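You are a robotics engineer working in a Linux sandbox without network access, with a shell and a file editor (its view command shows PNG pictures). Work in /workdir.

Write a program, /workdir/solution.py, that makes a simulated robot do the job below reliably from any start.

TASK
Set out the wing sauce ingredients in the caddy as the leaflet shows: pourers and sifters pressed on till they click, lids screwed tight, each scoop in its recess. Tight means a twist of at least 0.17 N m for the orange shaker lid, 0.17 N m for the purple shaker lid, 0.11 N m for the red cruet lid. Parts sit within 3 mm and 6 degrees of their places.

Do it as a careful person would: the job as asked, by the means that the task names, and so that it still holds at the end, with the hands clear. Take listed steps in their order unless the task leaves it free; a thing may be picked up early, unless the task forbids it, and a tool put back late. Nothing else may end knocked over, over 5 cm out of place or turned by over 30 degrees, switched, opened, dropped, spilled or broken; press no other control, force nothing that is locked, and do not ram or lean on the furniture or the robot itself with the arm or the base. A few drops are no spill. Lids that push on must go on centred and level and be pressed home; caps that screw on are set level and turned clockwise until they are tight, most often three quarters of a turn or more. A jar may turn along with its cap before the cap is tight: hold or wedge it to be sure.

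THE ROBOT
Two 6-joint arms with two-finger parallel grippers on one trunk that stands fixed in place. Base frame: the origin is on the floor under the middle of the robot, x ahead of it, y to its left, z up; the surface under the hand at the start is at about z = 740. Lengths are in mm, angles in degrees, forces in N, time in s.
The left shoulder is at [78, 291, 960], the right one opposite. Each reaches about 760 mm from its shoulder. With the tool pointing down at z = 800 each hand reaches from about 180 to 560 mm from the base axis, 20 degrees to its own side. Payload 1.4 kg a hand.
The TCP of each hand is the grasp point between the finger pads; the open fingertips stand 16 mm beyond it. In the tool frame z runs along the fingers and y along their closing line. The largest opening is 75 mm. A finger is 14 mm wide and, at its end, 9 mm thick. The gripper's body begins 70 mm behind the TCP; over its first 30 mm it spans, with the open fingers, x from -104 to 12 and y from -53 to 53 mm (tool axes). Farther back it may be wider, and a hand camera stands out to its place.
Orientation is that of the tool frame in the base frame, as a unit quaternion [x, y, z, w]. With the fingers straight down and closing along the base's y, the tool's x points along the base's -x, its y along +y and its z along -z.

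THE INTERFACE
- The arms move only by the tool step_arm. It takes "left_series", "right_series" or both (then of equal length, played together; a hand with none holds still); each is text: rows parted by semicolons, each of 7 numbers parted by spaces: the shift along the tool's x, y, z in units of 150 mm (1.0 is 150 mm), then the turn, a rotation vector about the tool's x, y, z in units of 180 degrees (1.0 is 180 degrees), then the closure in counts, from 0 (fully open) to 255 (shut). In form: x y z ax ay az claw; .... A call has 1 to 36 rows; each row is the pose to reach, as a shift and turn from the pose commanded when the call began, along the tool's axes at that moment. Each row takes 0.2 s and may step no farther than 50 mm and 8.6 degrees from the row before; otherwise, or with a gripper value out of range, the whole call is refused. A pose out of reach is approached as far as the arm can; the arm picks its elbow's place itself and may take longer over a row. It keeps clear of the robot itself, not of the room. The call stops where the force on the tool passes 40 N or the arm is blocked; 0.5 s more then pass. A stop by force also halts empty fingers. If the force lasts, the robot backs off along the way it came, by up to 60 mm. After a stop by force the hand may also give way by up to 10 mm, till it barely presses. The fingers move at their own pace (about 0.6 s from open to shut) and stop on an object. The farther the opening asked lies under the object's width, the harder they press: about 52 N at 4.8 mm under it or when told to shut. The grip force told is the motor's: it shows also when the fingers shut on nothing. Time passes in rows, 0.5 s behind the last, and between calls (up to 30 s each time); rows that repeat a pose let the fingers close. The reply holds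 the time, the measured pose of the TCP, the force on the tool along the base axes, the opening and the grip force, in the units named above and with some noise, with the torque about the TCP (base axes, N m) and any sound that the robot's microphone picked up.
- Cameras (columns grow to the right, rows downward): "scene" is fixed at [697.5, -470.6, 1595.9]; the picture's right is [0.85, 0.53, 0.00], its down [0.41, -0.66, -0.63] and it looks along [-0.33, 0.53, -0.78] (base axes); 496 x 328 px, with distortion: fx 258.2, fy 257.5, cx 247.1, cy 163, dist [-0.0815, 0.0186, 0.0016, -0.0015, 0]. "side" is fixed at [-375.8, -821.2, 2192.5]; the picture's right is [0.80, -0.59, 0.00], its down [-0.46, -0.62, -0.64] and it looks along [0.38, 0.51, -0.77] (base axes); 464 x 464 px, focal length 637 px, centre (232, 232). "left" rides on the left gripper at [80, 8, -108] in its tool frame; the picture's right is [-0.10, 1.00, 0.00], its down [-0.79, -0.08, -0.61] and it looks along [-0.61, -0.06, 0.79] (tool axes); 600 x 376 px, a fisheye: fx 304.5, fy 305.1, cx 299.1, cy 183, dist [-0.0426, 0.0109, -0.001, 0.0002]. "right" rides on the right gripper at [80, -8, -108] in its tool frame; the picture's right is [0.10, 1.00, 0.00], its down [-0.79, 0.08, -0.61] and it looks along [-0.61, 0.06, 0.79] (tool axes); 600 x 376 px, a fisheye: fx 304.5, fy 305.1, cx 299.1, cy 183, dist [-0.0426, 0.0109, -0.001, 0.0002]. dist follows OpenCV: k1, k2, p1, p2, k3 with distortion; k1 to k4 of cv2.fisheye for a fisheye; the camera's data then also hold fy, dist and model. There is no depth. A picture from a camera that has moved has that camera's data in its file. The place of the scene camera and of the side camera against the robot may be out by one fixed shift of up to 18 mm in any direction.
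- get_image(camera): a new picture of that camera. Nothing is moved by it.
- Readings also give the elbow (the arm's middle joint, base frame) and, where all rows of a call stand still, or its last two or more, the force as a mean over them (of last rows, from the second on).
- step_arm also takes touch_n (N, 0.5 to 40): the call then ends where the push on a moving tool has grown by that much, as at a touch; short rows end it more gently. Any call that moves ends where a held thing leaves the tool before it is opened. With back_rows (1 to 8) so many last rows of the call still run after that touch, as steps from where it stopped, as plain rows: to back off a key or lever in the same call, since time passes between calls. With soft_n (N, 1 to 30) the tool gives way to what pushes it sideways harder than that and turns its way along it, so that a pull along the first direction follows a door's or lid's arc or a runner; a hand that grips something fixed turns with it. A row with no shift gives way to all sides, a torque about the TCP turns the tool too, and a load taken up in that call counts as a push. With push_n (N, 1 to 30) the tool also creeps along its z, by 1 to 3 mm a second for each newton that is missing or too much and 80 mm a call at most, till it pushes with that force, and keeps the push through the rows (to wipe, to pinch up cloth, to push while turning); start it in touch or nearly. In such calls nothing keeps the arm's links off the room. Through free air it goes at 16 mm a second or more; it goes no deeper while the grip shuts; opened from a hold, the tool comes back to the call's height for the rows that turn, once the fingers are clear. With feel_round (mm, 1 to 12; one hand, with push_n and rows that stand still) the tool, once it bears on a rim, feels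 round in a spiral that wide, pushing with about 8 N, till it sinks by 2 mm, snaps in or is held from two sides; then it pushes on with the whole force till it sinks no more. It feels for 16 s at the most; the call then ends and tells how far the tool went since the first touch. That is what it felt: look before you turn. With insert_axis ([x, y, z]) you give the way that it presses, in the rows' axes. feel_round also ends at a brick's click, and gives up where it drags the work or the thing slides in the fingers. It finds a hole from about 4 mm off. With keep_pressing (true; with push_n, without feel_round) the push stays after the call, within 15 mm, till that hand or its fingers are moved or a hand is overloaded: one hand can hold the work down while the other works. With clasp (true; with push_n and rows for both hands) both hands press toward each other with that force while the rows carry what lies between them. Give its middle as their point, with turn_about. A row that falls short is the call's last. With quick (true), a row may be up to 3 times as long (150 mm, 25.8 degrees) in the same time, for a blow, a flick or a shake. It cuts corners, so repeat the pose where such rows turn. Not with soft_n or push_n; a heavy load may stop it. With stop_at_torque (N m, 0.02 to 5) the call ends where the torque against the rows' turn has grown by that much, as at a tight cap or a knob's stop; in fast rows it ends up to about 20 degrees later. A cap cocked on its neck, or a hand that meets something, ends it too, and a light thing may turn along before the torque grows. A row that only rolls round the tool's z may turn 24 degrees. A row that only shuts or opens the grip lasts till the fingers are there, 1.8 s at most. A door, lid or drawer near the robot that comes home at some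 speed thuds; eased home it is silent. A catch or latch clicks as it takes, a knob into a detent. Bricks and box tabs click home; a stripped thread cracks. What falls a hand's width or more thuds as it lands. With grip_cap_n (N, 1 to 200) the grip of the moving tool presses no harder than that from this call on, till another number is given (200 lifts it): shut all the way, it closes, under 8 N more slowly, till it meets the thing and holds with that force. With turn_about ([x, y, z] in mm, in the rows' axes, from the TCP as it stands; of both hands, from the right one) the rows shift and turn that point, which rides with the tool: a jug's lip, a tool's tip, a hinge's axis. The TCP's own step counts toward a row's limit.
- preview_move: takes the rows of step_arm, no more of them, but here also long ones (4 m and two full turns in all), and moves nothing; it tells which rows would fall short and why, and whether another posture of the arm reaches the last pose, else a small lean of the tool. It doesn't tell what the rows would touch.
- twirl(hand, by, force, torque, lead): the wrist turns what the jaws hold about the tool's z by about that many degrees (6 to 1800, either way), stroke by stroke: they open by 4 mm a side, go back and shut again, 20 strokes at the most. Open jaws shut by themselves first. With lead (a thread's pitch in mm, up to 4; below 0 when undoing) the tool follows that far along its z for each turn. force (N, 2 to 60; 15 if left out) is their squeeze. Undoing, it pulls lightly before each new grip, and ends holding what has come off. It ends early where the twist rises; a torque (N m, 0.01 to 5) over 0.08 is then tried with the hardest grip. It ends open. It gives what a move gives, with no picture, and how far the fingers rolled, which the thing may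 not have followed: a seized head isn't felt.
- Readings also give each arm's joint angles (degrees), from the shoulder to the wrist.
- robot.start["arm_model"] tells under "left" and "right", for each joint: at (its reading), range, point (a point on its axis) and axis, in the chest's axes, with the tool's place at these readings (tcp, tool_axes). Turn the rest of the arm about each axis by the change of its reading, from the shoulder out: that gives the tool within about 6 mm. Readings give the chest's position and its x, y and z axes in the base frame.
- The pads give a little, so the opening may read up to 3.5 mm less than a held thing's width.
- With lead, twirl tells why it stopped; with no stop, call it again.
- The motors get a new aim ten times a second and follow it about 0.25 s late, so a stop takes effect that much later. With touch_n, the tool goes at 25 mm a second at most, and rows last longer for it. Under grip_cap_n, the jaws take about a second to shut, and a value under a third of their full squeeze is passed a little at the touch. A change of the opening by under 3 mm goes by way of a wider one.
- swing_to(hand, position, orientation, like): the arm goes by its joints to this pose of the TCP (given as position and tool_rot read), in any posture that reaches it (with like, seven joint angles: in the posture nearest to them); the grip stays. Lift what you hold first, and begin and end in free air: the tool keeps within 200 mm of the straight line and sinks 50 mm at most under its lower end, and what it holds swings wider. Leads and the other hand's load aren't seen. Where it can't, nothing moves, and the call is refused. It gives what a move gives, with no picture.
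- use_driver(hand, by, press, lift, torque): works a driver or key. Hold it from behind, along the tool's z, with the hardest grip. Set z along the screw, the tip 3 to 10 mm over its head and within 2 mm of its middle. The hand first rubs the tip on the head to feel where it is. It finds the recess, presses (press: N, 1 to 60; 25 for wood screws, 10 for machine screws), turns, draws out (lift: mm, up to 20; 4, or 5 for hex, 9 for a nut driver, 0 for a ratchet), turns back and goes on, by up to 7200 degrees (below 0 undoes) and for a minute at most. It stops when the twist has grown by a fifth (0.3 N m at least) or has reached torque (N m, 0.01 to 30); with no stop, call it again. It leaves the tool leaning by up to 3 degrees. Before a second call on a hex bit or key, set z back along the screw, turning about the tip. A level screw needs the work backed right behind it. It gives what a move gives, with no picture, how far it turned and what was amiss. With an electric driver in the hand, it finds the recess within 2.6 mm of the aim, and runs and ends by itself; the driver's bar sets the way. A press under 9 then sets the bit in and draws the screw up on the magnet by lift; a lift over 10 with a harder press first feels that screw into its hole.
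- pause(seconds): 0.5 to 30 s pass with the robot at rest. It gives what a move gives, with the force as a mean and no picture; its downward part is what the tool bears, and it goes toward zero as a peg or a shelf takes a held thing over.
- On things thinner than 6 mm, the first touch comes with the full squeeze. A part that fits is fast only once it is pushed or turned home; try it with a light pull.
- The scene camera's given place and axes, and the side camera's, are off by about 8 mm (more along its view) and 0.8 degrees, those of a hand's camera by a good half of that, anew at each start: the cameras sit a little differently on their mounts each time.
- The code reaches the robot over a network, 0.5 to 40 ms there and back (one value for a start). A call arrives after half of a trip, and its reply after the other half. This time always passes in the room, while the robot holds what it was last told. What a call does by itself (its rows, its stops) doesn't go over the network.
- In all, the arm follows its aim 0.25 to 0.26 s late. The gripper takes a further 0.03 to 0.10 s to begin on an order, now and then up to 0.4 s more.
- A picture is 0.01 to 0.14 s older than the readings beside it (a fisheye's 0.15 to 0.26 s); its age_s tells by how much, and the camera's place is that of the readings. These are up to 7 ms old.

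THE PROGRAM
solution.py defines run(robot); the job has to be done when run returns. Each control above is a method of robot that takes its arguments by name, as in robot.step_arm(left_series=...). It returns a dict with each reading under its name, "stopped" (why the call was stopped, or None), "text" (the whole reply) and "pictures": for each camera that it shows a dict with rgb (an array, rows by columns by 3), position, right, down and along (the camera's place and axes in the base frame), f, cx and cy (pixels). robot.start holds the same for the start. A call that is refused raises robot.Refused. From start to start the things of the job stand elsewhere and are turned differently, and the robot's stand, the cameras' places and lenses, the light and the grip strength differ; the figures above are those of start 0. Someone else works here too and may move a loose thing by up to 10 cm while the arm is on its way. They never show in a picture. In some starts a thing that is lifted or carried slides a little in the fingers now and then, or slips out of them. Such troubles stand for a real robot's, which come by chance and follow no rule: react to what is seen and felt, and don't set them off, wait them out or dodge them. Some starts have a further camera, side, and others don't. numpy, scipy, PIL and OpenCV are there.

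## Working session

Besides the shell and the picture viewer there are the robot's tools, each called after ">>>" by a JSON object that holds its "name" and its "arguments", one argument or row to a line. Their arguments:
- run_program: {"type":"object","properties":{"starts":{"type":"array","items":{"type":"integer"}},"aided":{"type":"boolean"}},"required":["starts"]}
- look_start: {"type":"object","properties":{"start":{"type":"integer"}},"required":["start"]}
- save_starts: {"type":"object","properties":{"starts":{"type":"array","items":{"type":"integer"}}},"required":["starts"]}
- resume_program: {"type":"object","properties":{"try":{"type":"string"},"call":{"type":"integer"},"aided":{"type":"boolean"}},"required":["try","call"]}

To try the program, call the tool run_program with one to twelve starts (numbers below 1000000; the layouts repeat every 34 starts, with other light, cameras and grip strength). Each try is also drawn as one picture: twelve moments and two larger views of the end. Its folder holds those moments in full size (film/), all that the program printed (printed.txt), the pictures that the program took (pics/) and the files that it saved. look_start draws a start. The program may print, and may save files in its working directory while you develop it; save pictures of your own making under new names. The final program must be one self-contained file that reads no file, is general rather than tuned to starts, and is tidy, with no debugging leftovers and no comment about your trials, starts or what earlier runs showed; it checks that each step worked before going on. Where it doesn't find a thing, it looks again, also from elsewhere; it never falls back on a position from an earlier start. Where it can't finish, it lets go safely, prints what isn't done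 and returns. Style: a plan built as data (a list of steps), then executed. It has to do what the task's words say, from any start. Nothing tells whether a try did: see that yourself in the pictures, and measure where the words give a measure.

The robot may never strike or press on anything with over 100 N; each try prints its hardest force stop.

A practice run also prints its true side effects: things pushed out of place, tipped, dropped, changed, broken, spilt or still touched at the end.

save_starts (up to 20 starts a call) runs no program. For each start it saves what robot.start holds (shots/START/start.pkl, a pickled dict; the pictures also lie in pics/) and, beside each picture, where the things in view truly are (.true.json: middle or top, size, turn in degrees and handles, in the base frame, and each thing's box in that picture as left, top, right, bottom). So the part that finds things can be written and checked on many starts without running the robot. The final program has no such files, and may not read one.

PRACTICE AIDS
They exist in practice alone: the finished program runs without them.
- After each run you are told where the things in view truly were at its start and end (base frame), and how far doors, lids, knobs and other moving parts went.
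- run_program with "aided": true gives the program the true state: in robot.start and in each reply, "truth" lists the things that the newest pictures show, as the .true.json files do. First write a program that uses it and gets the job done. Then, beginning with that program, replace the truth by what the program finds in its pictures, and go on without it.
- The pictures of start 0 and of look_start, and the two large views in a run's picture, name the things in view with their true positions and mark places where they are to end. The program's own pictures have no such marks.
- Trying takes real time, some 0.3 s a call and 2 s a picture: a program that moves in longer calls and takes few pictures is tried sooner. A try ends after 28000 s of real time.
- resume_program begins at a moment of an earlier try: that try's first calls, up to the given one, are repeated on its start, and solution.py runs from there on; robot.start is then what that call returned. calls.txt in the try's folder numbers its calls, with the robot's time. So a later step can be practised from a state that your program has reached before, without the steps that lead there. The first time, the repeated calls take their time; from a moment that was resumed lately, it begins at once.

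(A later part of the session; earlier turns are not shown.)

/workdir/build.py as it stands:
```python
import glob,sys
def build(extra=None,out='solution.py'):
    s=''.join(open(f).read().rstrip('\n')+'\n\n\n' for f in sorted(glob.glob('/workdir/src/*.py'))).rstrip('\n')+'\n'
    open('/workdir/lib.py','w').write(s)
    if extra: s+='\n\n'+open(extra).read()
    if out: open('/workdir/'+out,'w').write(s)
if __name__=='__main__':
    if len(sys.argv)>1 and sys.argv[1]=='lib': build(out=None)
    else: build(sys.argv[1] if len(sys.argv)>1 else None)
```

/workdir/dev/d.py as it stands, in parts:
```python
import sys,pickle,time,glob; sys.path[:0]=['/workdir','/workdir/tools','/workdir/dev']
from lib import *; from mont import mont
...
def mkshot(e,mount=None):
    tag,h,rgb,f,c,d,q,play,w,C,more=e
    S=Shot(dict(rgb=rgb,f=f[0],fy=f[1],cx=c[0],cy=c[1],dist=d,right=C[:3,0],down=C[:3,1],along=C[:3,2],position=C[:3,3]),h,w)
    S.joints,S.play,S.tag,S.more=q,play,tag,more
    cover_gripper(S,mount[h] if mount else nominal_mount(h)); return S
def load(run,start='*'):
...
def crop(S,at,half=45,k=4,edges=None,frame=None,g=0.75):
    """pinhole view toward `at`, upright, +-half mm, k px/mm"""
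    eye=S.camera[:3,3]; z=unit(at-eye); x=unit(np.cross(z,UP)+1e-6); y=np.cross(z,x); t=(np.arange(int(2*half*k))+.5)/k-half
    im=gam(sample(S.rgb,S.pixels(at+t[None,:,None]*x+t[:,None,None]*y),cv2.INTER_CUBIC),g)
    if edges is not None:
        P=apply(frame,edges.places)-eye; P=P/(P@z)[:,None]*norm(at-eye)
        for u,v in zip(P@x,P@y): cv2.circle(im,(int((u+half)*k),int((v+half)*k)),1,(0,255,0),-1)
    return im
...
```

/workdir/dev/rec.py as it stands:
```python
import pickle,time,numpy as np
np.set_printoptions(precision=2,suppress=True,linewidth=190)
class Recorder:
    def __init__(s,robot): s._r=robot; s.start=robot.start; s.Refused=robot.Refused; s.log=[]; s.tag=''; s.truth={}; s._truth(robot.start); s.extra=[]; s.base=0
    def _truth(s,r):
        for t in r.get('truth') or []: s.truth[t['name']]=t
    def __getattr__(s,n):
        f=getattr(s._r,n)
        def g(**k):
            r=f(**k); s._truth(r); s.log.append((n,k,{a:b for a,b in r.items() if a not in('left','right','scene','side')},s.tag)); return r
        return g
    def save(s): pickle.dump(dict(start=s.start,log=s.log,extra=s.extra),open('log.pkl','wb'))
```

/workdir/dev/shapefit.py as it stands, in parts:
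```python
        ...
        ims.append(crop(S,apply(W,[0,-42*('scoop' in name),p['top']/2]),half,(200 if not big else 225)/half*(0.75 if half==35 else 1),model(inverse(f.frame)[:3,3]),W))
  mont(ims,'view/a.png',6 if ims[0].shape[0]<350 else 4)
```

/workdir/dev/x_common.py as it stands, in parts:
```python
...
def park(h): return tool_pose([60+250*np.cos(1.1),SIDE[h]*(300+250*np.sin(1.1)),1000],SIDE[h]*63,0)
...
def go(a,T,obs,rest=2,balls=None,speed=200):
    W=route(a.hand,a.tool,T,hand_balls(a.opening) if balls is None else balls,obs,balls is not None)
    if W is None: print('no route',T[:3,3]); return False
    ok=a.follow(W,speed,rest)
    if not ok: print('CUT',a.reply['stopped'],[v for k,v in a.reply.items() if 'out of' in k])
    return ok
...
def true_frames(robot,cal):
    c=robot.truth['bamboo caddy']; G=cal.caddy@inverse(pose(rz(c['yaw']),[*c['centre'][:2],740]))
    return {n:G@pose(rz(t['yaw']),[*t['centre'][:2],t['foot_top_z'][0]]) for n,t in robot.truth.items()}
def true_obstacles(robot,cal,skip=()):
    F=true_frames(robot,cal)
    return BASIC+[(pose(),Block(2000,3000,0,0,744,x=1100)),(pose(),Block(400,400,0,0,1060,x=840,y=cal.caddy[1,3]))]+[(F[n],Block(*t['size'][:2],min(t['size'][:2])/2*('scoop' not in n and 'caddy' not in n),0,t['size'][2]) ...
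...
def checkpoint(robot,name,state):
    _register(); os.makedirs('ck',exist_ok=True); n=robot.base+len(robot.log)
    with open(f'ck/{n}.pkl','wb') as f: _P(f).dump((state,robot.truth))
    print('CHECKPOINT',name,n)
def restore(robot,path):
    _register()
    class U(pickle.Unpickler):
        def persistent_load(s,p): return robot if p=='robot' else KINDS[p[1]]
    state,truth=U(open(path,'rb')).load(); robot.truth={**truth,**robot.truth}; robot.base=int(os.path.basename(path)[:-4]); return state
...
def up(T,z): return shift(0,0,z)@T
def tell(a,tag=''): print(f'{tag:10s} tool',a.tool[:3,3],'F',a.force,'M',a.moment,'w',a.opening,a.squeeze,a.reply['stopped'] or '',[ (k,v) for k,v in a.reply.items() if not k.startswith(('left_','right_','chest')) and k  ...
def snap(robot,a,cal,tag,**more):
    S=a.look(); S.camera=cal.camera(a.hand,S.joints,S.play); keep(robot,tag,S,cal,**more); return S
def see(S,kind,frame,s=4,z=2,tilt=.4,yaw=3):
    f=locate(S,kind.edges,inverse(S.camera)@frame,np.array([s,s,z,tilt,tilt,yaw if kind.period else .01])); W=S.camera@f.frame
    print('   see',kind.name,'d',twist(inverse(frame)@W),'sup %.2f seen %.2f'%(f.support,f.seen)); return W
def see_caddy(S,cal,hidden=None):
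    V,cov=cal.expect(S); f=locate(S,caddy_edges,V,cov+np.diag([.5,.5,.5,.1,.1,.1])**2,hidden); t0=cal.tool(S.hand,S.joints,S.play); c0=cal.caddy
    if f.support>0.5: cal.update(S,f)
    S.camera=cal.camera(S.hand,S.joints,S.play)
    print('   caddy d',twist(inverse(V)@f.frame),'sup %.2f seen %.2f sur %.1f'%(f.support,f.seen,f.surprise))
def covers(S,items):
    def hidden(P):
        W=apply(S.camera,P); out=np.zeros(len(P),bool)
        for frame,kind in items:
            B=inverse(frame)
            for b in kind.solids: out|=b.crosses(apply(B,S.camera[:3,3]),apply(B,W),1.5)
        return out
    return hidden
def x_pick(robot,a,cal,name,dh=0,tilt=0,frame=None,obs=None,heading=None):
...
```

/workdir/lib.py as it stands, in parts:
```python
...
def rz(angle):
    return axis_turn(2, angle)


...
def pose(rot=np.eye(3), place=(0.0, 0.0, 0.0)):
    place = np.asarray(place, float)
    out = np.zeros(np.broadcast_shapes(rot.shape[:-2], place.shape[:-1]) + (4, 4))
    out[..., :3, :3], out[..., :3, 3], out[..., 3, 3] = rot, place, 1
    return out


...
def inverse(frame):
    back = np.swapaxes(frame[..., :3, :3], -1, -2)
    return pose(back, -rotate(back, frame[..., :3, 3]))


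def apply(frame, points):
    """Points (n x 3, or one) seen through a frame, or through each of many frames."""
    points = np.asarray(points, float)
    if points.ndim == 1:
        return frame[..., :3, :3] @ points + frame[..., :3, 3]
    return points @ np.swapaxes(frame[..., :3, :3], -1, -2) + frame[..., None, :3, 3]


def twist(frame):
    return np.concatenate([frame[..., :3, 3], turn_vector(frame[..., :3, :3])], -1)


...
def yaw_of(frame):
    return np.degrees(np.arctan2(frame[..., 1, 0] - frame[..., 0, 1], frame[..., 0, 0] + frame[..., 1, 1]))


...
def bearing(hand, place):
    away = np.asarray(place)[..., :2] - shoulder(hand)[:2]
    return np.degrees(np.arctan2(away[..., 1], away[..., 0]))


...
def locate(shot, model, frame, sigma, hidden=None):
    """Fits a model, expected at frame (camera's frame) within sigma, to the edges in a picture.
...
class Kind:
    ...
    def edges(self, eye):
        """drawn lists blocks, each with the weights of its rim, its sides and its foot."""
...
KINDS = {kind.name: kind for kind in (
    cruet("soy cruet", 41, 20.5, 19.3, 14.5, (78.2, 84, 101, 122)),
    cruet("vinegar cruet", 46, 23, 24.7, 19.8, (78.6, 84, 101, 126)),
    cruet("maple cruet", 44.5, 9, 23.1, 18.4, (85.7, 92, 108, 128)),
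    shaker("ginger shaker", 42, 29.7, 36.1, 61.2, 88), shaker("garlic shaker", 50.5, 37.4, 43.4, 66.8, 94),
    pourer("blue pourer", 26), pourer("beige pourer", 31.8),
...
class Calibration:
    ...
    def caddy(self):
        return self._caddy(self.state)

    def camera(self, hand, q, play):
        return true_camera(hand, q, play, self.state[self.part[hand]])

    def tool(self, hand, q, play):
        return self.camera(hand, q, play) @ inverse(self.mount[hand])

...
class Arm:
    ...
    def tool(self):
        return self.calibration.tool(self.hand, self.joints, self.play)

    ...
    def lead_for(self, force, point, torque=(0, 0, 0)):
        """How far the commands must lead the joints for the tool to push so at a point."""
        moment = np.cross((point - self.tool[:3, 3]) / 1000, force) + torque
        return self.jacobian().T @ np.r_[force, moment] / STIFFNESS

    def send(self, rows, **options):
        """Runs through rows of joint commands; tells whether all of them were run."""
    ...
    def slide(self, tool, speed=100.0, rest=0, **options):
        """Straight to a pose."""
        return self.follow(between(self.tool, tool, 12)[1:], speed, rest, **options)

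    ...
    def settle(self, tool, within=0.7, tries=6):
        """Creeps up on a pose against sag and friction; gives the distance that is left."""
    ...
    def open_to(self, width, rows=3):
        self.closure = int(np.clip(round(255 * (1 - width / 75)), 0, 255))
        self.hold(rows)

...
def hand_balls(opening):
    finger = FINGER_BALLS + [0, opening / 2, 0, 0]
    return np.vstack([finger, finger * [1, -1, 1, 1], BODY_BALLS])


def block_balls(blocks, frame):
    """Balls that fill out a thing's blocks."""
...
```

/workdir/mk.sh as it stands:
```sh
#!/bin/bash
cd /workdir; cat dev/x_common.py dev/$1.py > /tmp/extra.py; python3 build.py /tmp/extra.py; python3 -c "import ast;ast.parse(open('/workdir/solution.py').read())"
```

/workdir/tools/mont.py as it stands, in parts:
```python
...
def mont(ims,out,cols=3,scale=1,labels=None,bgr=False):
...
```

>>> {"name": "resume_program", "arguments": {
  "try": "016_start0",
  "call": 44,
  "aided": true
}}

```text
start 0: the program ran to its end; ended at 333 s after 274 calls; force stops 0; side effects: none; picture: runs/017_start0/film.png
truly, at the start (base frame, mm): bamboo caddy middle [380.0, 159.0, 757.0], turned -91.0 degrees; soy cruet middle [434.0, 489.0, 805.0], turned -63.0 degrees; vinegar cruet middle [303.0, 439.0, 807.0], turned 92.0 degrees; ginger shaker middle [295.0, 616.0, 784.0], turned 0.0 degrees; garlic shaker middle [614.0, 501.0, 787.0], turned -62.0 degrees; maple cruet middle [528.0, 499.0, 808.0], turned 59.0 degrees; half tablespoon scoop middle [345.0, -57.0, 752.0], turned -99.0 degrees; half teaspoon scoop middle [402.0, -312.0, 748.0], turned -61.0 degrees; teaspoon scoop middle [264.0, -183.0, 752.0], turned -73.0 degrees; tablespoon scoop middle [220.0, -35.0,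 750.0], turned -180.0 degrees; blue pourer middle [277.0, -313.0, 754.0], turned 118.0 degrees; beige pourer middle [528.0, -92.0, 758.0], turned 131.0 degrees; yellow sifter middle [528.0, -316.0, 745.0], turned -118.0 degrees; orange shaker lid middle [540.0, 106.0, 750.0], turned 82.0 degrees; white sifter middle [455.0, -72.0, 749.0], turned -90.0 degrees; purple shaker lid middle [620.0, -169.0, 750.0], turned -39.0 degrees
truly, at the end (base frame, mm): bamboo caddy middle [380.0, 159.0, 757.0], turned -91.0 degrees; soy cruet middle [456.0, 283.0, 811.0], turned -97.0 degrees; vinegar cruet middle [455.0, 220.0, 813.0], turned 44.0 degrees; ginger shaker middle [454.0, 161.0, 794.0], turned -91.0 degrees; garlic shaker middle [453.0, 94.0, 797.0], turned -91.0 degrees; maple cruet middle [450.0, 29.0, 814.0], turned -1.0 degrees; half tablespoon scoop middle [345.0, -57.0, 752.0], turned -99.0 degrees; half teaspoon scoop middle [402.0, -312.0, 748.0], turned -61.0 degrees; teaspoon scoop middle [264.0, -183.0, 752.0], turned -73.0 degrees; tablespoon scoop middle [220.0, -35.0, 750.0], turned -180.0 degrees; blue pourer middle [277.0, -313.0, 754.0], turned 118.0 degrees; beige pourer middle [528.0, -92.0, 758.0], turned 131.0 degrees; yellow sifter middle [528.0, -316.0, 745.0], turned -118.0 degrees; orange shaker lid middle [540.0, 106.0, 750.0], turned 82.0 degrees; white sifter middle [455.0, -72.0, 749.0], turned -90.0 degrees; purple shaker lid middle [620.0, -169.0, 750.0], turned -39.0 degrees
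4
===== maple cruet
   see maple cruet d [ 2.89 -0.77 -0.92 -0.27 -0.23  0.46] sup 0.79 seen 1.00
settle 0.2916004971771141
settle 1.7300839959818664
   see maple cruet d [-0.63 -0.1   0.35 -0.08 -0.08 -0.3 ] sup 0.80 seen 1.00
settle 1.0812337827337046
at         tool [519.52 502.41 870.3 ] F [3.8 0.2 0.2] M [-0.01  0.03 -0.01] w 40.9 0.1  [("left joints allow a turn about the tool's z of", [120.0, -120.0])]
shut       tool [519.27 502.39 872.33] F [-0.32  0.18  0.06] M [-0.02  0.05 -0.01] w 22.0 51.9  [("left joints allow a turn about the tool's z of", [120.0, -120.0])]
   see maple cruet d [ 0.02  0.1   0.27  0.09 -0.2  -1.09] sup 0.80 seen 0.82
held [ 1.06 -0.71  1.45 -0.23 -0.33  0.23]
lifted     tool [513.83 500.36 912.76] F [-3.3 -0.7 -3.8] M [ 0.02 -0.04  0.02] w 22.0 51.9  [("left joints allow a turn about the tool's z of", [120.0, -120.0])]
   see maple cruet d [ 0.46 -0.1  -0.01 -0.04 -0.24  0.2 ] sup 0.80 seen 0.82
no route [441.27  32.32 927.54]
settle 0.6350555739631432
   caddy d [ 0.43  1.08  0.21  0.1  -0.06  0.04] sup 0.65 seen 0.10 sur 1.0
   see maple cruet d [ 0.05 -0.11  0.02 -0.08  0.01 -0.16] sup 0.74 seen 0.81
settle 0.5199937131002097
   caddy d [ 0.1  -0.12  0.05  0.   -0.01  0.01] sup 0.58 seen 0.11 sur 0.2
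   see maple cruet d [ 0.07 -0.23 -0.06 -0.08 -0.04  0.03] sup 0.75 seen 0.82
settle 1.37653307710127 [ 0.81 -0.04 -0.98  0.15  0.03  0.07]
over       tool [442.02  31.8  906.61] F [ 1.2  0.  -3.6] M [0.   0.01 0.02] w 22.0 52.0  [("left joints allow a turn about the tool's z of", [120.0, -120.0])]
down       tool [441.76  31.67 876.71] F [-0.7 -0.5 -0.4] M [-0.04 -0.05  0.03] w 22.0 51.9 stopped in row 10 (left hand): the force on the tool changed by as much as was asked; the commanded pose now lies on the row's line, as far along as the tool got [("left joints allow a turn about the tool's z of", [120.0, -120.0]), ('stopped in row 10 (left hand)', "the force on the tool changed by as much as was asked; the commanded pose now lies on the row's line, as far along as the tool got")]
   in caddy [129.88  75.16   7.92   0.02  -0.21  90.06]
open       tool [441.73  31.7  876.66] F [0.34 0.09 0.1 ] M [0.04 0.01 0.01] w 35.0 0.0  [("left joints allow a turn about the tool's z of", [120.0, -120.0])]
   caddy d [-0.11 -0.13 -0.12 -0.01  0.01  0.01] sup 0.53 seen 0.11 sur 0.3
   see maple cruet d [ 0.12  0.05 -0.96 -0.19 -0.21  0.13] sup 0.74 seen 1.00
   in caddy [129.8   75.22   6.91   0.03  -0.52  90.19]
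CHECKPOINT maple cruet 318
```

```bash
cd /workdir && sed -e 's/\[("left joints allow.*//' -e 's/; the commanded pose.*//' runs/017_start0/printed.txt | head -130; sed -i "s/k not in('text'/'allow a turn' not in k and 'stopped' not in k and k not in('text'/; s/a.reply\['stopped'\] or ''/(a.reply['stopped'] or '')[:70]/" dev/x_common.py
```

```text
===== ginger shaker
   see ginger shaker d [-1.62  2.88 -5.1  -0.08  0.29  0.89] sup 0.70 seen 1.00
settle 2.1789769011206093
settle 0.5975677994522496
   see ginger shaker d [-0.29 -0.55  1.66  0.08  0.36  0.56] sup 0.65 seen 1.00
settle 0.5563248276452597
at         tool [284.36 622.3  825.87] F [0.5 0.  0.4] M [-0.01 -0.01  0.01] w 54.0 0.0  
shut       tool [285.85 623.58 833.03] F [0.57 0.25 2.41] M [-0.07 -0.03 -0.01] w 33.9 52.0  
   see ginger shaker d [-0.12  0.17 -0.01 -0.29  0.03 -4.32] sup 0.53 seen 0.92
held [ 2.19  3.54  7.51  0.91 -0.79 -0.21]
lifted     tool [285.45 623.54 877.1 ] F [ 0.   0.2 -1.5] M [ 0.   -0.01  0.  ] w 33.9 51.8  
   see ginger shaker d [-2.08  1.91  0.11  1.18  1.31 -0.7 ] sup 0.60 seen 0.92
settle 1.0130836010311342
   caddy d [-0.46 -0.83  0.46 -0.01  0.09  0.01] sup 0.95 seen 0.62 sur 1.1
   see ginger shaker d [-0.27  0.05 -0.02  0.24  0.22 -0.53] sup 0.68 seen 0.92
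settle 0.9130960001967048
   caddy d [-0.25  0.1   0.45  0.08  0.08  0.05] sup 0.94 seen 0.60 sur 1.1
   see ginger shaker d [-0.13  0.11  0.18  0.1   0.05 -0.66] sup 0.66 seen 0.91
settle 0.8197716661192447 [-0.76 -0.54  0.56 -0.09  0.2   0.02]
over       tool [445.87 164.88 875.54] F [-0.6  0.  -1.6] M [ 0.02 -0.03  0.02] w 33.9 51.8  
down       tool [447.9  163.13 841.76] F [0.2 0.1 0.1] M [ 0.02 -0.02  0.06] w 33.9 52.1 stopped in row 12 (left hand): the force on the tool changed by as much as was asked
   in caddy [-1.01 76.62  5.57  0.44 -0.36  0.13]
open       tool [447.42 163.43 840.99] F [ 0.24 -0.21  0.02] M [0.03 0.01 0.01] w 47.9 0.1  
   caddy d [-0.33  0.35 -0.08  0.09  0.06  0.01] sup 0.94 seen 0.64 sur 1.1
   see ginger shaker d [ 0.25 -0.11  0.09 -0.54  0.37 -2.83] sup 0.67 seen 1.00
   in caddy [-0.95 76.12  4.89 -0.1   0.02 -2.72]
CHECKPOINT ginger shaker 102
===== garlic shaker
   see garlic shaker d [-1.34  3.75 -1.27 -0.02  0.15  0.58] sup 0.65 seen 0.93
settle 0.6308236492847872
settle 0.6797608419927811
   see garlic shaker d [-0.12 -1.04  0.68 -0.02  0.11  0.19] sup 0.51 seen 1.00
settle 0.599804948241757
at         tool [602.04 504.74 835.7 ] F [-3.8 -0.6 -1. ] M [ 0.02 -0.02  0.  ] w 61.8 0.0  
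shut       tool [602.99 505.28 839.71] F [-2.05 -0.65 -0.27] M [ 0.04 -0.02  0.01] w 41.8 52.3  
   see garlic shaker d [-0.54 -0.   -0.07  0.03  0.06 -0.3 ] sup 0.52 seen 0.94
held [ 0.71  0.93  3.97  0.07 -0.15  0.08]
lifted     tool [598.54 504.35 884.52] F [-1.5 -0.8 -2.2] M [0.03 0.01 0.02] w 41.8 52.2  
   see garlic shaker d [-0.3  -0.32 -0.02 -0.2   0.2  -0.07] sup 0.56 seen 0.94
settle 0.6853846703502987
   caddy d [-0.41 -0.29  0.83  0.03  0.01  0.13] sup 0.77 seen 0.19 sur 1.2
   see garlic shaker d [ 0.46 -0.16  0.41  0.11 -0.22 -0.06] sup 0.53 seen 0.93
settle 1.6870998976535239
   caddy d [ 0.4  -0.05  0.2   0.02 -0.03  0.06] sup 0.78 seen 0.27 sur 0.8
   see garlic shaker d [ 0.17 -0.04  0.06  0.05 -0.25 -0.11] sup 0.53 seen 0.93
settle 0.24419468253176801 [-0.15  0.18  0.19  0.12  0.1  -0.12]
over       tool [439.24  98.84 878.85] F [ 0.4 -0.5 -1. ] M [ 0.01  0.03 -0.02] w 41.8 52.2  
down       tool [442.22  97.97 848.47] F [-0.4  0.  -0.5] M [-0.02 -0.01  0.01] w 41.9 51.7 stopped in row 12 (left hand): the force on the tool changed by as much as was asked
   in caddy [63.86 78.18  8.64  0.58  0.05 -0.01]
open       tool [442.13  97.78 848.37] F [ 0.27 -0.3   0.13] M [ 0.01 -0.01  0.03] w 55.8 0.1  
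   caddy d [-0.27 -0.33 -0.07 -0.06  0.01  0.07] sup 0.77 seen 0.23 sur 0.7
   see garlic shaker d [-0.11 -0.6   0.15  0.28 -0.07 -0.09] sup 0.62 seen 0.94
   in caddy [63.92 77.5   8.67  0.87 -0.02 -0.11]
CHECKPOINT garlic shaker 158
===== soy cruet
   see soy cruet d [-0.57  0.42 -0.99  0.11 -0.1  -0.  ] sup 0.70 seen 1.00
settle 0.6269722219986585
settle 0.8778653041874742
   see soy cruet d [ 0.44 -0.45  2.31  0.38  0.07  0.  ] sup 0.72 seen 1.00
settle 2.198521938690698
at         tool [422.78 492.37 862.49] F [ 0.5 -0.4 -0.2] M [0.   0.   0.02] w 37.9 0.0  
shut       tool [422.91 492.46 861.92] F [1.18 0.55 0.46] M [ 0.01  0.   -0.01] w 18.1 52.3  
   see soy cruet d [-0.4   0.21 -0.02  0.18 -0.12  0.  ] sup 0.72 seen 0.72
held [-0.55 -1.92 -2.52 -0.2   0.07 -0.19]
lifted     tool [424.7  493.35 904.38] F [-0.5  0.  -1.9] M [0.02 0.01 0.  ] w 18.1 51.5  
   see soy cruet d [ 0.07  0.4   0.03  0.3  -0.05 -0.  ] sup 0.77 seen 0.72
settle 0.573324376037962
   caddy d [-0.17 -0.16  0.    0.02  0.1   0.02] sup 0.79 seen 0.81 sur 0.6
   see soy cruet d [-0.17  0.09 -0.17 -0.01  0.09 -0.  ] sup 0.71 seen 0.72
settle 0.3501745407944246
   caddy d [ 0.37 -0.22 -0.16  0.02  0.08 -0.07] sup 0.79 seen 0.80 sur 1.1
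   see soy cruet d [-0.09 -0.02 -0.08 -0.06  0.07  0.  ] sup 0.71 seen 0.72
settle 0.37023422051189275 [-0.28  0.26 -0.3   0.07  0.06  0.04]
over       tool [446.41 287.16 895.19] F [ 0.4  0.3 -2.8] M [-0.02  0.01  0.01] w 18.1 52.1  
down       tool [447.17 287.12 866.78] F [ 0.5  0.3 -0.6] M [ 0.01 -0.03 -0.03] w 18.1 52.2 stopped in row 11 (left hand): the force on the tool changed by as much as was asked
   in caddy [-126.14   75.94   10.09    0.42    0.06   -1.66]
open       tool [446.61 287.08 867.01] F [-0.65 -0.18  0.19] M [0.   0.01 0.  ] w 30.9 0.0  
   caddy d [0.57 0.04 0.17 0.03 0.02 0.02] sup 0.78 seen 0.81 sur 1.0
   see soy cruet d [-0.86 -0.16 -1.22  0.08  0.06  0.  ] sup 0.75 seen 1.00
   in caddy [-126.94   74.56    9.1     0.3     0.01   -1.57]
CHECKPOINT soy cruet 210
===== vinegar cruet
   see vinegar cruet d [ 0.24  1.6   1.5  -0.02  0.26  0.  ] sup 0.75 seen 1.00
settle 0.316231175575811
settle 0.6995637433685443
   see vinegar cruet d [ 0.32  0.33  0.29 -0.22 -0.32  0.  ] sup 0.70 seen 1.00
settle 0.3942072149236093
at         tool [291.87 443.27 864.69] F [-0.7  0.3 -0.5] M [ 0.01  0.   -0.01] w 42.9 0.1  
shut       tool [291.89 443.18 864.69] F [-0.06 -0.73  0.2 ] M [0.02 0.02 0.02] w 23.9 51.8  
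   see vinegar cruet d [ 0.53 -0.22  0.11 -0.2   0.06  0.  ] sup 0.75 seen 0.72
held [ 0.28  0.75 -0.01  0.19 -0.04 -0.03]
lifted     tool [292.7  443.71 907.92] F [-0.4 -0.9 -2.4] M [ 0.02 -0.03  0.01] w 23.9 52.4  
   see vinegar cruet d [ 0.41 -0.4   0.42 -0.32 -0.28 -0.  ] sup 0.77 seen 0.72
settle 0.9472797923466569
   caddy d [-0.01 -0.45  0.12 -0.01  0.01  0.03] sup 0.74 seen 0.80 sur 0.6
   see vinegar cruet d [-0.02 -0.04 -0.06 -0.09  0.   -0.  ] sup 0.83 seen 0.72
settle 0.707863771718432
   caddy d [-0.14 -0.21  0.4   0.04  0.02 -0.04] sup 0.74 seen 0.80 sur 0.9
   see vinegar cruet d [ 0.06 -0.04  0.14 -0.04 -0.05 -0.  ] sup 0.86 seen 0.72
settle 2.4811720957746584 [ 0.43 -0.26 -2.3   0.15  0.13  0.04]
over       tool [447.35 224.53 894.97] F [ 1.1 -0.2 -3. ] M [0.   0.   0.02] w 23.9 51.7  
down       tool [447.39 224.32 870.14] F [-0.1 -0.4  1.6] M [-0.04 -0.06  0.01] w 23.9 51.5 stopped in row 9 (left hand): the force on the tool changed by as much as was asked
   in caddy [-63.72  76.12  11.66   0.13  -0.63 140.61]
open       tool [445.97 224.64 869.05] F [ 0.92 -0.04  0.2 ] M [-0.02 -0.02 -0.05] w 36.7 0.0  
   caddy d [-0.04  0.05 -0.21  0.04  0.06  0.01] sup 0.73 seen 0.80 sur 0.6
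   see vinegar cruet d [ 0.29  0.09  0.51 -0.02  0.01  0.  ] sup 0.81 seen 1.00
   in caddy [-64.32  74.33  11.08   0.03  -0.36 140.6 ]
CHECKPOINT vinegar cruet 264
===== maple cruet
   see maple cruet d [ 2.89 -0.77 -0.92 -0.27 -0.23  0.46] sup 0.79 seen 1.00
settle 0.2916004971771141
settle 1.7300839959818664
   see maple cruet d [-0.63 -0.1   0.35 -0.08 -0.08 -0.3 ] sup 0.80 seen 1.00
settle 1.0812337827337046
at         tool [519.52 502.41 870.3 ] F [3.8 0.2 0.2] M [-0.01  0.03 -0.01] w 40.9 0.1  
shut       tool [519.27 502.39 872.33] F [-0.32  0.18  0.06] M [-0.02  0.05 -0.01] w 22.0 51.9  
   see maple cruet d [ 0.02  0.1   0.27  0.09 -0.2  -1.09] sup 0.80 seen 0.82
held [ 1.06 -0.71  1.45 -0.23 -0.33  0.23]
lifted     tool [513.83 500.36 912.76] F [-3.3 -0.7 -3.8] M [ 0.02 -0.04  0.02] w 22.0 51.9  
   see maple cruet d [ 0.46 -0.1  -0.01 -0.04 -0.24  0.2 ] sup 0.80 seen 0.82
no route [441.27  32.32 927.54]
settle 0.6350555739631432
   caddy d [ 0.43  1.08  0.21  0.1  -0.06  0.04] sup 0.65 seen 0.10 sur 1.0
   see maple cruet d [ 0.05 -0.11  0.02 -0.08  0.01 -0.16] sup 0.74 seen 0.81
settle 0.5199937131002097
   caddy d [ 0.1  -0.12  0.05  0.   -0.01  0.01] sup 0.58 seen 0.11 sur 0.2
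   see maple cruet d [ 0.07 -0.23 -0.06 -0.08 -0.04  0.03] sup 0.75 seen 0.82
settle 1.37653307710127 [ 0.81 -0.04 -0.98  0.15  0.03  0.07]
over       tool [442.02  31.8  906.61] F [ 1.2  0.  -3.6] M [0.   0.01 0.02] w 22.0 52.0  
down       tool [441.76  31.67 876.71] F [-0.7 -0.5 -0.4] M [-0.04 -0.05  0.03] w 22.0 51.9 stopped in row 10 (left hand): the force on the tool changed by as much as was asked
```

View /workdir/runs/017_start0/film.png

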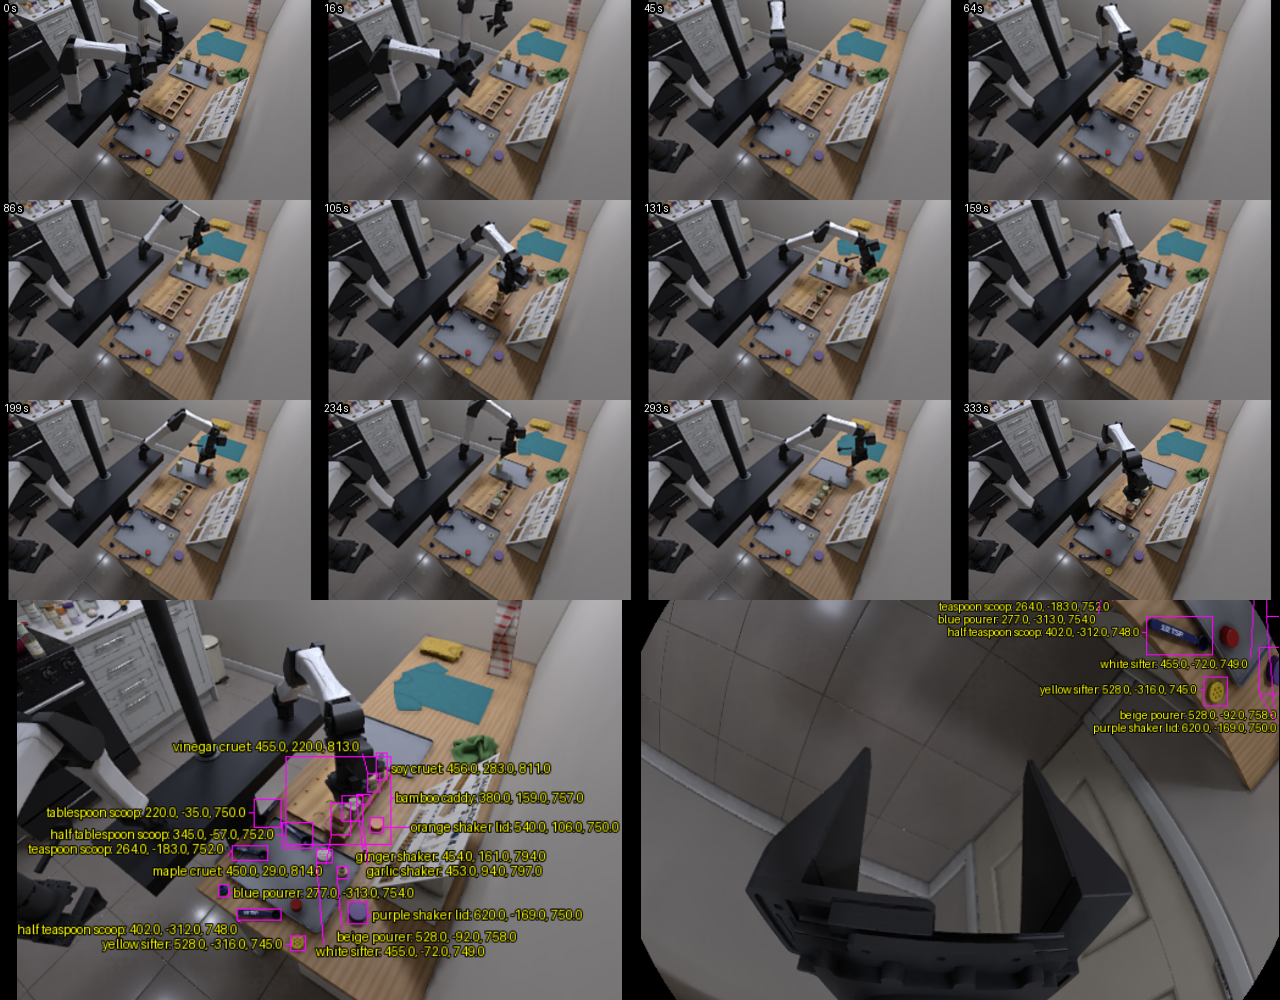

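```bash
cd /workdir && python3 build.py lib && cat > /tmp/v.py <<'E'
import sys; sys.path.insert(0,'/workdir/dev')
from d import *
import d
L=pickle.load(open('runs/017_start0/log.pkl','rb')); cal=load(16)[1]
shots=[mkshot(e,cal.mount) for e in L['extra'] if len(e)==11]; ims=[]
for n in ('ginger shaker','garlic shaker','maple cruet'):
    V=[S for S in shots if S.tag==n]
    for i in (1,2,5,7):
        S=V[i]; k=KINDS[n]; f=locate(S,k.edges,inverse(S.camera)@S.more['frame'],np.array([2,2,2,1,1,3])); W=S.camera@f.frame
        ims.append(crop(S,apply(W,[0,0,k.top*.7]),50,4.5,k.edges(inverse(f.frame)[:3,3]),W))
mont(ims,'view/a.png',4)
E
python3 /tmp/v.py
```

```text
(no output)
```

View /workdir/view/a.png

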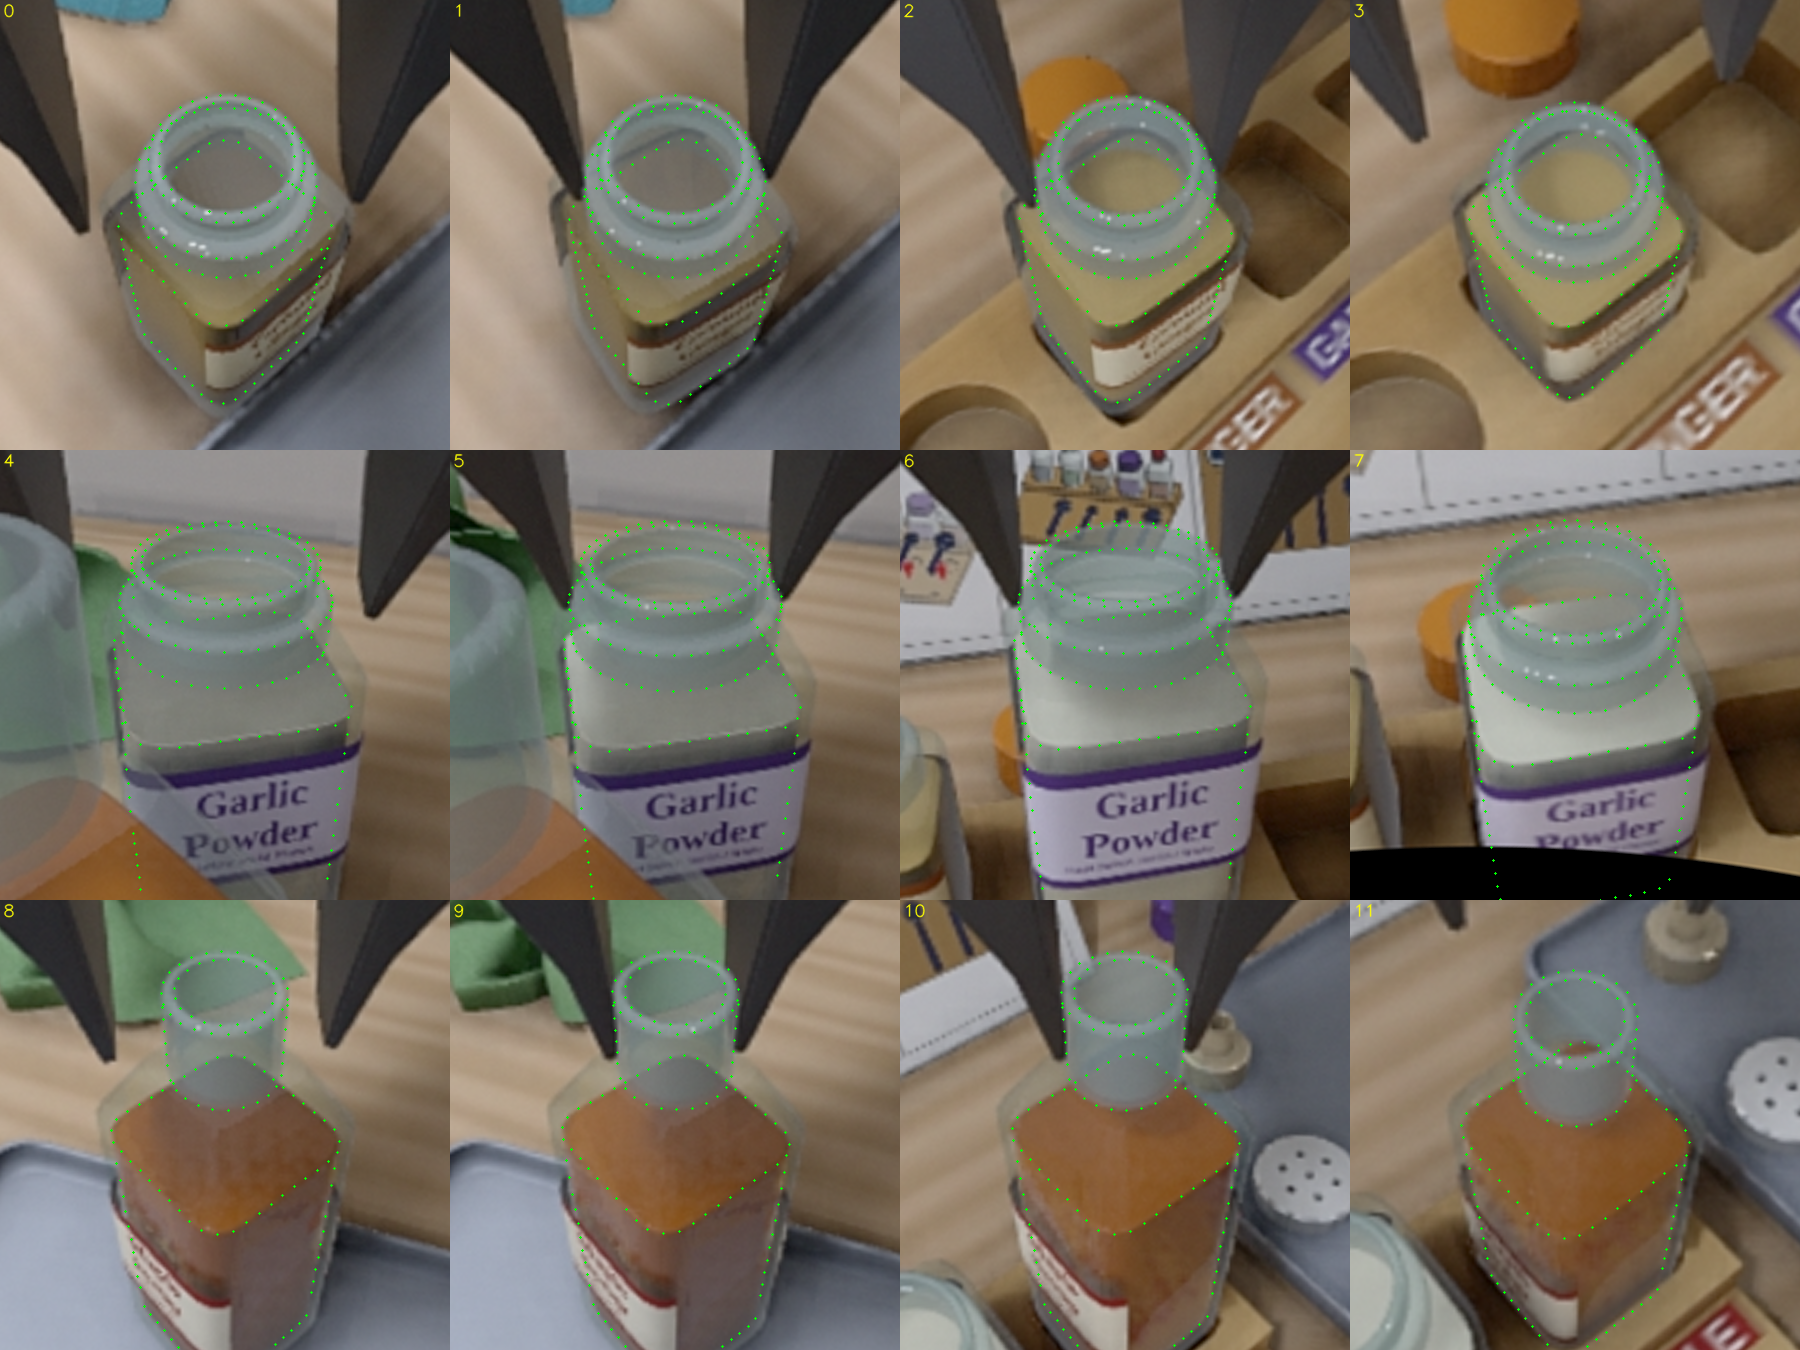

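```bash
cd /workdir
cat >> dev/x_common.py <<'E'
TOPS={'soy cruet':0,'vinegar cruet':1,'ginger shaker':2,'garlic shaker':3,'maple cruet':4}
def x_onto(robot,a,cal,name,bottle,H,dp=0):
    k,b=KINDS[name],KINDS[bottle]; B=inverse(cal.caddy)@true_frames(robot,cal)[bottle]; B[2,3]=10; w=apply(cal.caddy,B[:3,3])
    yaw=yaw_of(a.tool@H)-np.degrees(np.arctan2(-a.tool[0,1],a.tool[1,1]))+bearing(a.hand,w)+dp
    goal=lambda:pose(rz(yaw),apply(cal.caddy@B,[0,0,b.top])); T=lambda z:up(goal(),z)@inverse(H)
    assert go(a,T(40),true_obstacles(robot,cal,[name]),1,np.vstack([hand_balls(a.opening),block_balls(k.solids,H)]))
    others=[(true_frames(robot,cal)[n],KINDS[n]) for n in TOPS]
    for z in (40,20,4):
        a.slide(T(z),60); print('settle',a.settle(T(z))); S=snap(robot,a,cal,name,frame=a.tool@H); see_caddy(S,cal,covers(S,[(a.tool@H,k),*others])); H=inverse(a.tool)@see(S,k,a.tool@H,.7,.7,.5,1)
        f=locate(S,b.edges,inverse(S.camera)@cal.caddy@B,np.array([1,1,.2,.1,.1,1.5]),covers(S,[(a.tool@H,k)])); B2=inverse(cal.caddy)@S.camera@f.frame; print('   bottle',twist(B2),f.support,f.seen); B=B2
    print('settle',a.settle(T(z),.4),twist(inverse(up(goal(),z))@a.tool@H)); tell(a,'over')
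    a.slide(T(-25),25,touch_n=4); tell(a,'down'); rel=lambda:twist(inverse(goal())@a.tool@H); print('   rel',rel()); snap(robot,a,cal,name,frame=a.tool@H)
    return H,goal,rel
def x_press(a,rel,point,forces):
    base=a.command.copy(); lead=a.lead_for(np.array([0,0,-1.]),point)
    for f in forces:
        ok=a.send(np.vstack([np.linspace(a.command,base+f*lead,3)[1:]]+[base+f*lead]*2)); tell(a,f'press {f}'); print('   rel',rel())
        if not ok: break
    return base
E
cat > dev/x8.py <<'E'
def run(robot):
    robot=Recorder(robot); cal,arms,W=restore(robot,'/workdir/runs/017_start0/ck/318.pkl'); a=arms['right']
    try:
        go(arms['left'],park('left'),true_obstacles(robot,cal))
        for n,b,t in (('white sifter','garlic shaker',28),('beige pourer','vinegar cruet',48)):
            print('=====',n); H=x_pick(robot,a,cal,n,0,t); H,goal,rel=x_onto(robot,a,cal,n,b,H); checkpoint(robot,n+' touch',(cal,arms,W,H,goal()))
            x_press(a,rel,(a.tool@H)[:3,3],[5,10,15,20,25,30,35,20,0]); snap(robot,a,cal,n,frame=a.tool@H)
            a.open_to(KINDS[n].grip_width+10); F=a.tool@H; a.slide(up(a.tool,40),60); S=snap(robot,a,cal,n,frame=F); see_caddy(S,cal); print(twist(inverse(goal())@see(S,KINDS[n],F,1,3,2))); checkpoint(robot,n,(cal,arms,W))
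    finally: robot.save()
E
./mk.sh x8
```

```text
(no output)
```

>>> {"name": "resume_program", "arguments": {
  "try": "017_start0",
  "call": 318,
  "aided": true
}}

```text
start 0: the program ran to its end; ended at 483 s after 154 calls; force stops 0; side effects: none; picture: runs/018_start0/film.png
truly, at the start (base frame, mm): bamboo caddy middle [380.0, 159.0, 757.0], turned -91.0 degrees; soy cruet middle [434.0, 489.0, 805.0], turned -63.0 degrees; vinegar cruet middle [303.0, 439.0, 807.0], turned 92.0 degrees; ginger shaker middle [295.0, 616.0, 784.0], turned 0.0 degrees; garlic shaker middle [614.0, 501.0, 787.0], turned -62.0 degrees; maple cruet middle [528.0, 499.0, 808.0], turned 59.0 degrees; half tablespoon scoop middle [345.0, -57.0, 752.0], turned -99.0 degrees; half teaspoon scoop middle [402.0, -312.0, 748.0], turned -61.0 degrees; teaspoon scoop middle [264.0, -183.0, 752.0], turned -73.0 degrees; tablespoon scoop middle [220.0, -35.0, 750.0], turned -180.0 degrees; blue pourer middle [277.0, -313.0, 754.0], turned 118.0 degrees; beige pourer middle [528.0, -92.0, 758.0], turned 131.0 degrees; yellow sifter middle [528.0, -316.0, 745.0], turned -118.0 degrees; orange shaker lid middle [540.0, 106.0, 750.0], turned 82.0 degrees; white sifter middle [455.0, -72.0, 749.0], turned -90.0 degrees; purple shaker lid middle [620.0, -169.0, 750.0], turned -39.0 degrees
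truly, at the end (base frame, mm): bamboo caddy middle [380.0, 159.0, 757.0], turned -91.0 degrees; soy cruet middle [456.0, 283.0, 811.0], turned -96.0 degrees; vinegar cruet middle [456.0, 222.0, 813.0], turned 43.0 degrees; ginger shaker middle [454.0, 161.0, 794.0], turned -92.0 degrees; garlic shaker middle [453.0, 94.0, 797.0], turned -92.0 degrees; maple cruet middle [365.0, 42.0, 785.0], turned -161.0 degrees; half tablespoon scoop middle [327.0, -66.0, 752.0], turned -95.0 degrees; half teaspoon scoop middle [404.0, -318.0, 748.0], turned -68.0 degrees; teaspoon scoop middle [254.0, -198.0, 752.0], turned -69.0 degrees; tablespoon scoop middle [213.0, -35.0, 750.0], turned 172.0 degrees; blue pourer middle [277.0, -313.0, 754.0], turned 118.0 degrees; beige pourer middle [456.0, 222.0, 880.0], turned 161.0 degrees; yellow sifter middle [528.0, -316.0, 745.0], turned -118.0 degrees; orange shaker lid middle [540.0, 106.0, 750.0], turned 82.0 degrees; white sifter middle [391.0, 3.0, 763.0], turned 166.0 degrees; purple shaker lid middle [620.0, -169.0, 750.0], turned -39.0 degrees
9.04 764.43] F [-0.2  0.8  0. ] M [ 0.01  0.01 -0.02] w 50.2 0.0  [('stops so far', 1)]
shut       tool [498.49 -88.71 764.93] F [0.31 0.15 0.02] M [ 0.03 -0.01 -0.02] w 30.0 51.9  [('stops so far', 1)]
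   see beige pourer d [ 0.   -0.96  0.31  0.24 -0.12 -0.  ] sup 0.59 seen 0.78
held [-0.03  0.77  0.53  0.05 -0.11 -0.02]
lifted     tool [496.81 -91.76 813.76] F [-0.5 -0.5 -1.1] M [ 0.02 -0.03  0.03] w 30.0 51.9  [('stops so far', 1)]
   see beige pourer d [-0.39 -0.18 -0.05  1.07 -0.47  0.  ] sup 0.78 seen 0.78
settle 1.704190838856207
   caddy d [0. 0. 0. 0. 0. 0.] sup 0.00 seen 0.00 sur 0.0
   see beige pourer d [ 0.11  0.02  0.01  0.03  0.06 -0.  ] sup 0.65 seen 0.78
   bottle [-64.89  76.49  10.13  -0.01   0.03 133.99] 0.7076315188161449 0.5785714285714286
settle 1.8695450636047122
   caddy d [-0.87  0.04  0.8   0.02  0.13 -0.01] sup 0.60 seen 0.03 sur 0.8
   see beige pourer d [ 0.16  0.2  -0.   -0.01  0.15  0.  ] sup 0.64 seen 0.77
   bottle [-63.68  74.25  10.04   0.08   0.03 134.01] 0.7523886257336496 0.75
settle 1.0340337343576964
   caddy d [-0.68 -1.28  0.41 -0.12  0.07  0.04] sup 0.70 seen 0.07 sur 1.5
   see beige pourer d [0.06 0.21 0.02 0.06 0.1  0.  ] sup 0.67 seen 0.77
   bottle [-63.1   73.96  10.07   0.14   0.03 134.03] 0.7735686726163382 0.6871428571428572
settle 1.137011261997286 [-0.65  0.85  0.46  0.05  0.08 -0.32]
over       tool [441.02 216.38 899.31] F [-0.3  0.1 -0.3] M [ 0.   -0.02 -0.01] w 30.0 52.0  [('stops so far', 1)]
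down       tool [442.65 220.97 884.63] F [-0.9 -0.8  0.9] M [ 0.02  0.01 -0.02] w 30.0 52.2  [('stops so far', 1)]
   rel [ -0.9   -4.52 -10.01  -1.44   0.4   -0.02]
CHECKPOINT beige pourer touch 463
press 5    tool [441.34 219.7  881.54] F [-0.41 -0.66  6.54] M [-0.02  0.02  0.02] w 30.0 51.9  [('stops so far', 1)]
   rel [ -0.05  -2.75 -13.17  -0.92   0.56   0.12]
press 10   tool [439.04 218.67 878.34] F [ 0.08 -1.28 10.5 ] M [-0.08  0.1   0.01] w 30.0 52.3  [('heard', 'snap'), ('stops so far', 1)]
   rel [  1.91  -0.82 -16.47  -0.12   0.42   0.37]
press 15   tool [442.41 219.78 883.14] F [-0.1  -0.69 16.32] M [-0.07  0.07  0.  ] w 30.0 51.9 stopped in row 4 (right hand): the arm was blocked; the commanded pose [('stops so far', 2)]
   rel [ -1.22  -3.18 -11.53  -1.02   1.06   0.04]
   caddy d [-0.26  0.35  0.35  0.02  0.04 -0.03] sup 0.42 seen 0.10 sur 0.6
   see beige pourer d [-1.31 -0.97  2.36 -0.5  -1.01 -0.  ] sup 0.72 seen 1.00
[ -1.05  -2.66 -10.28  -0.89  -0.31   0.25]
CHECKPOINT beige pourer 472
```

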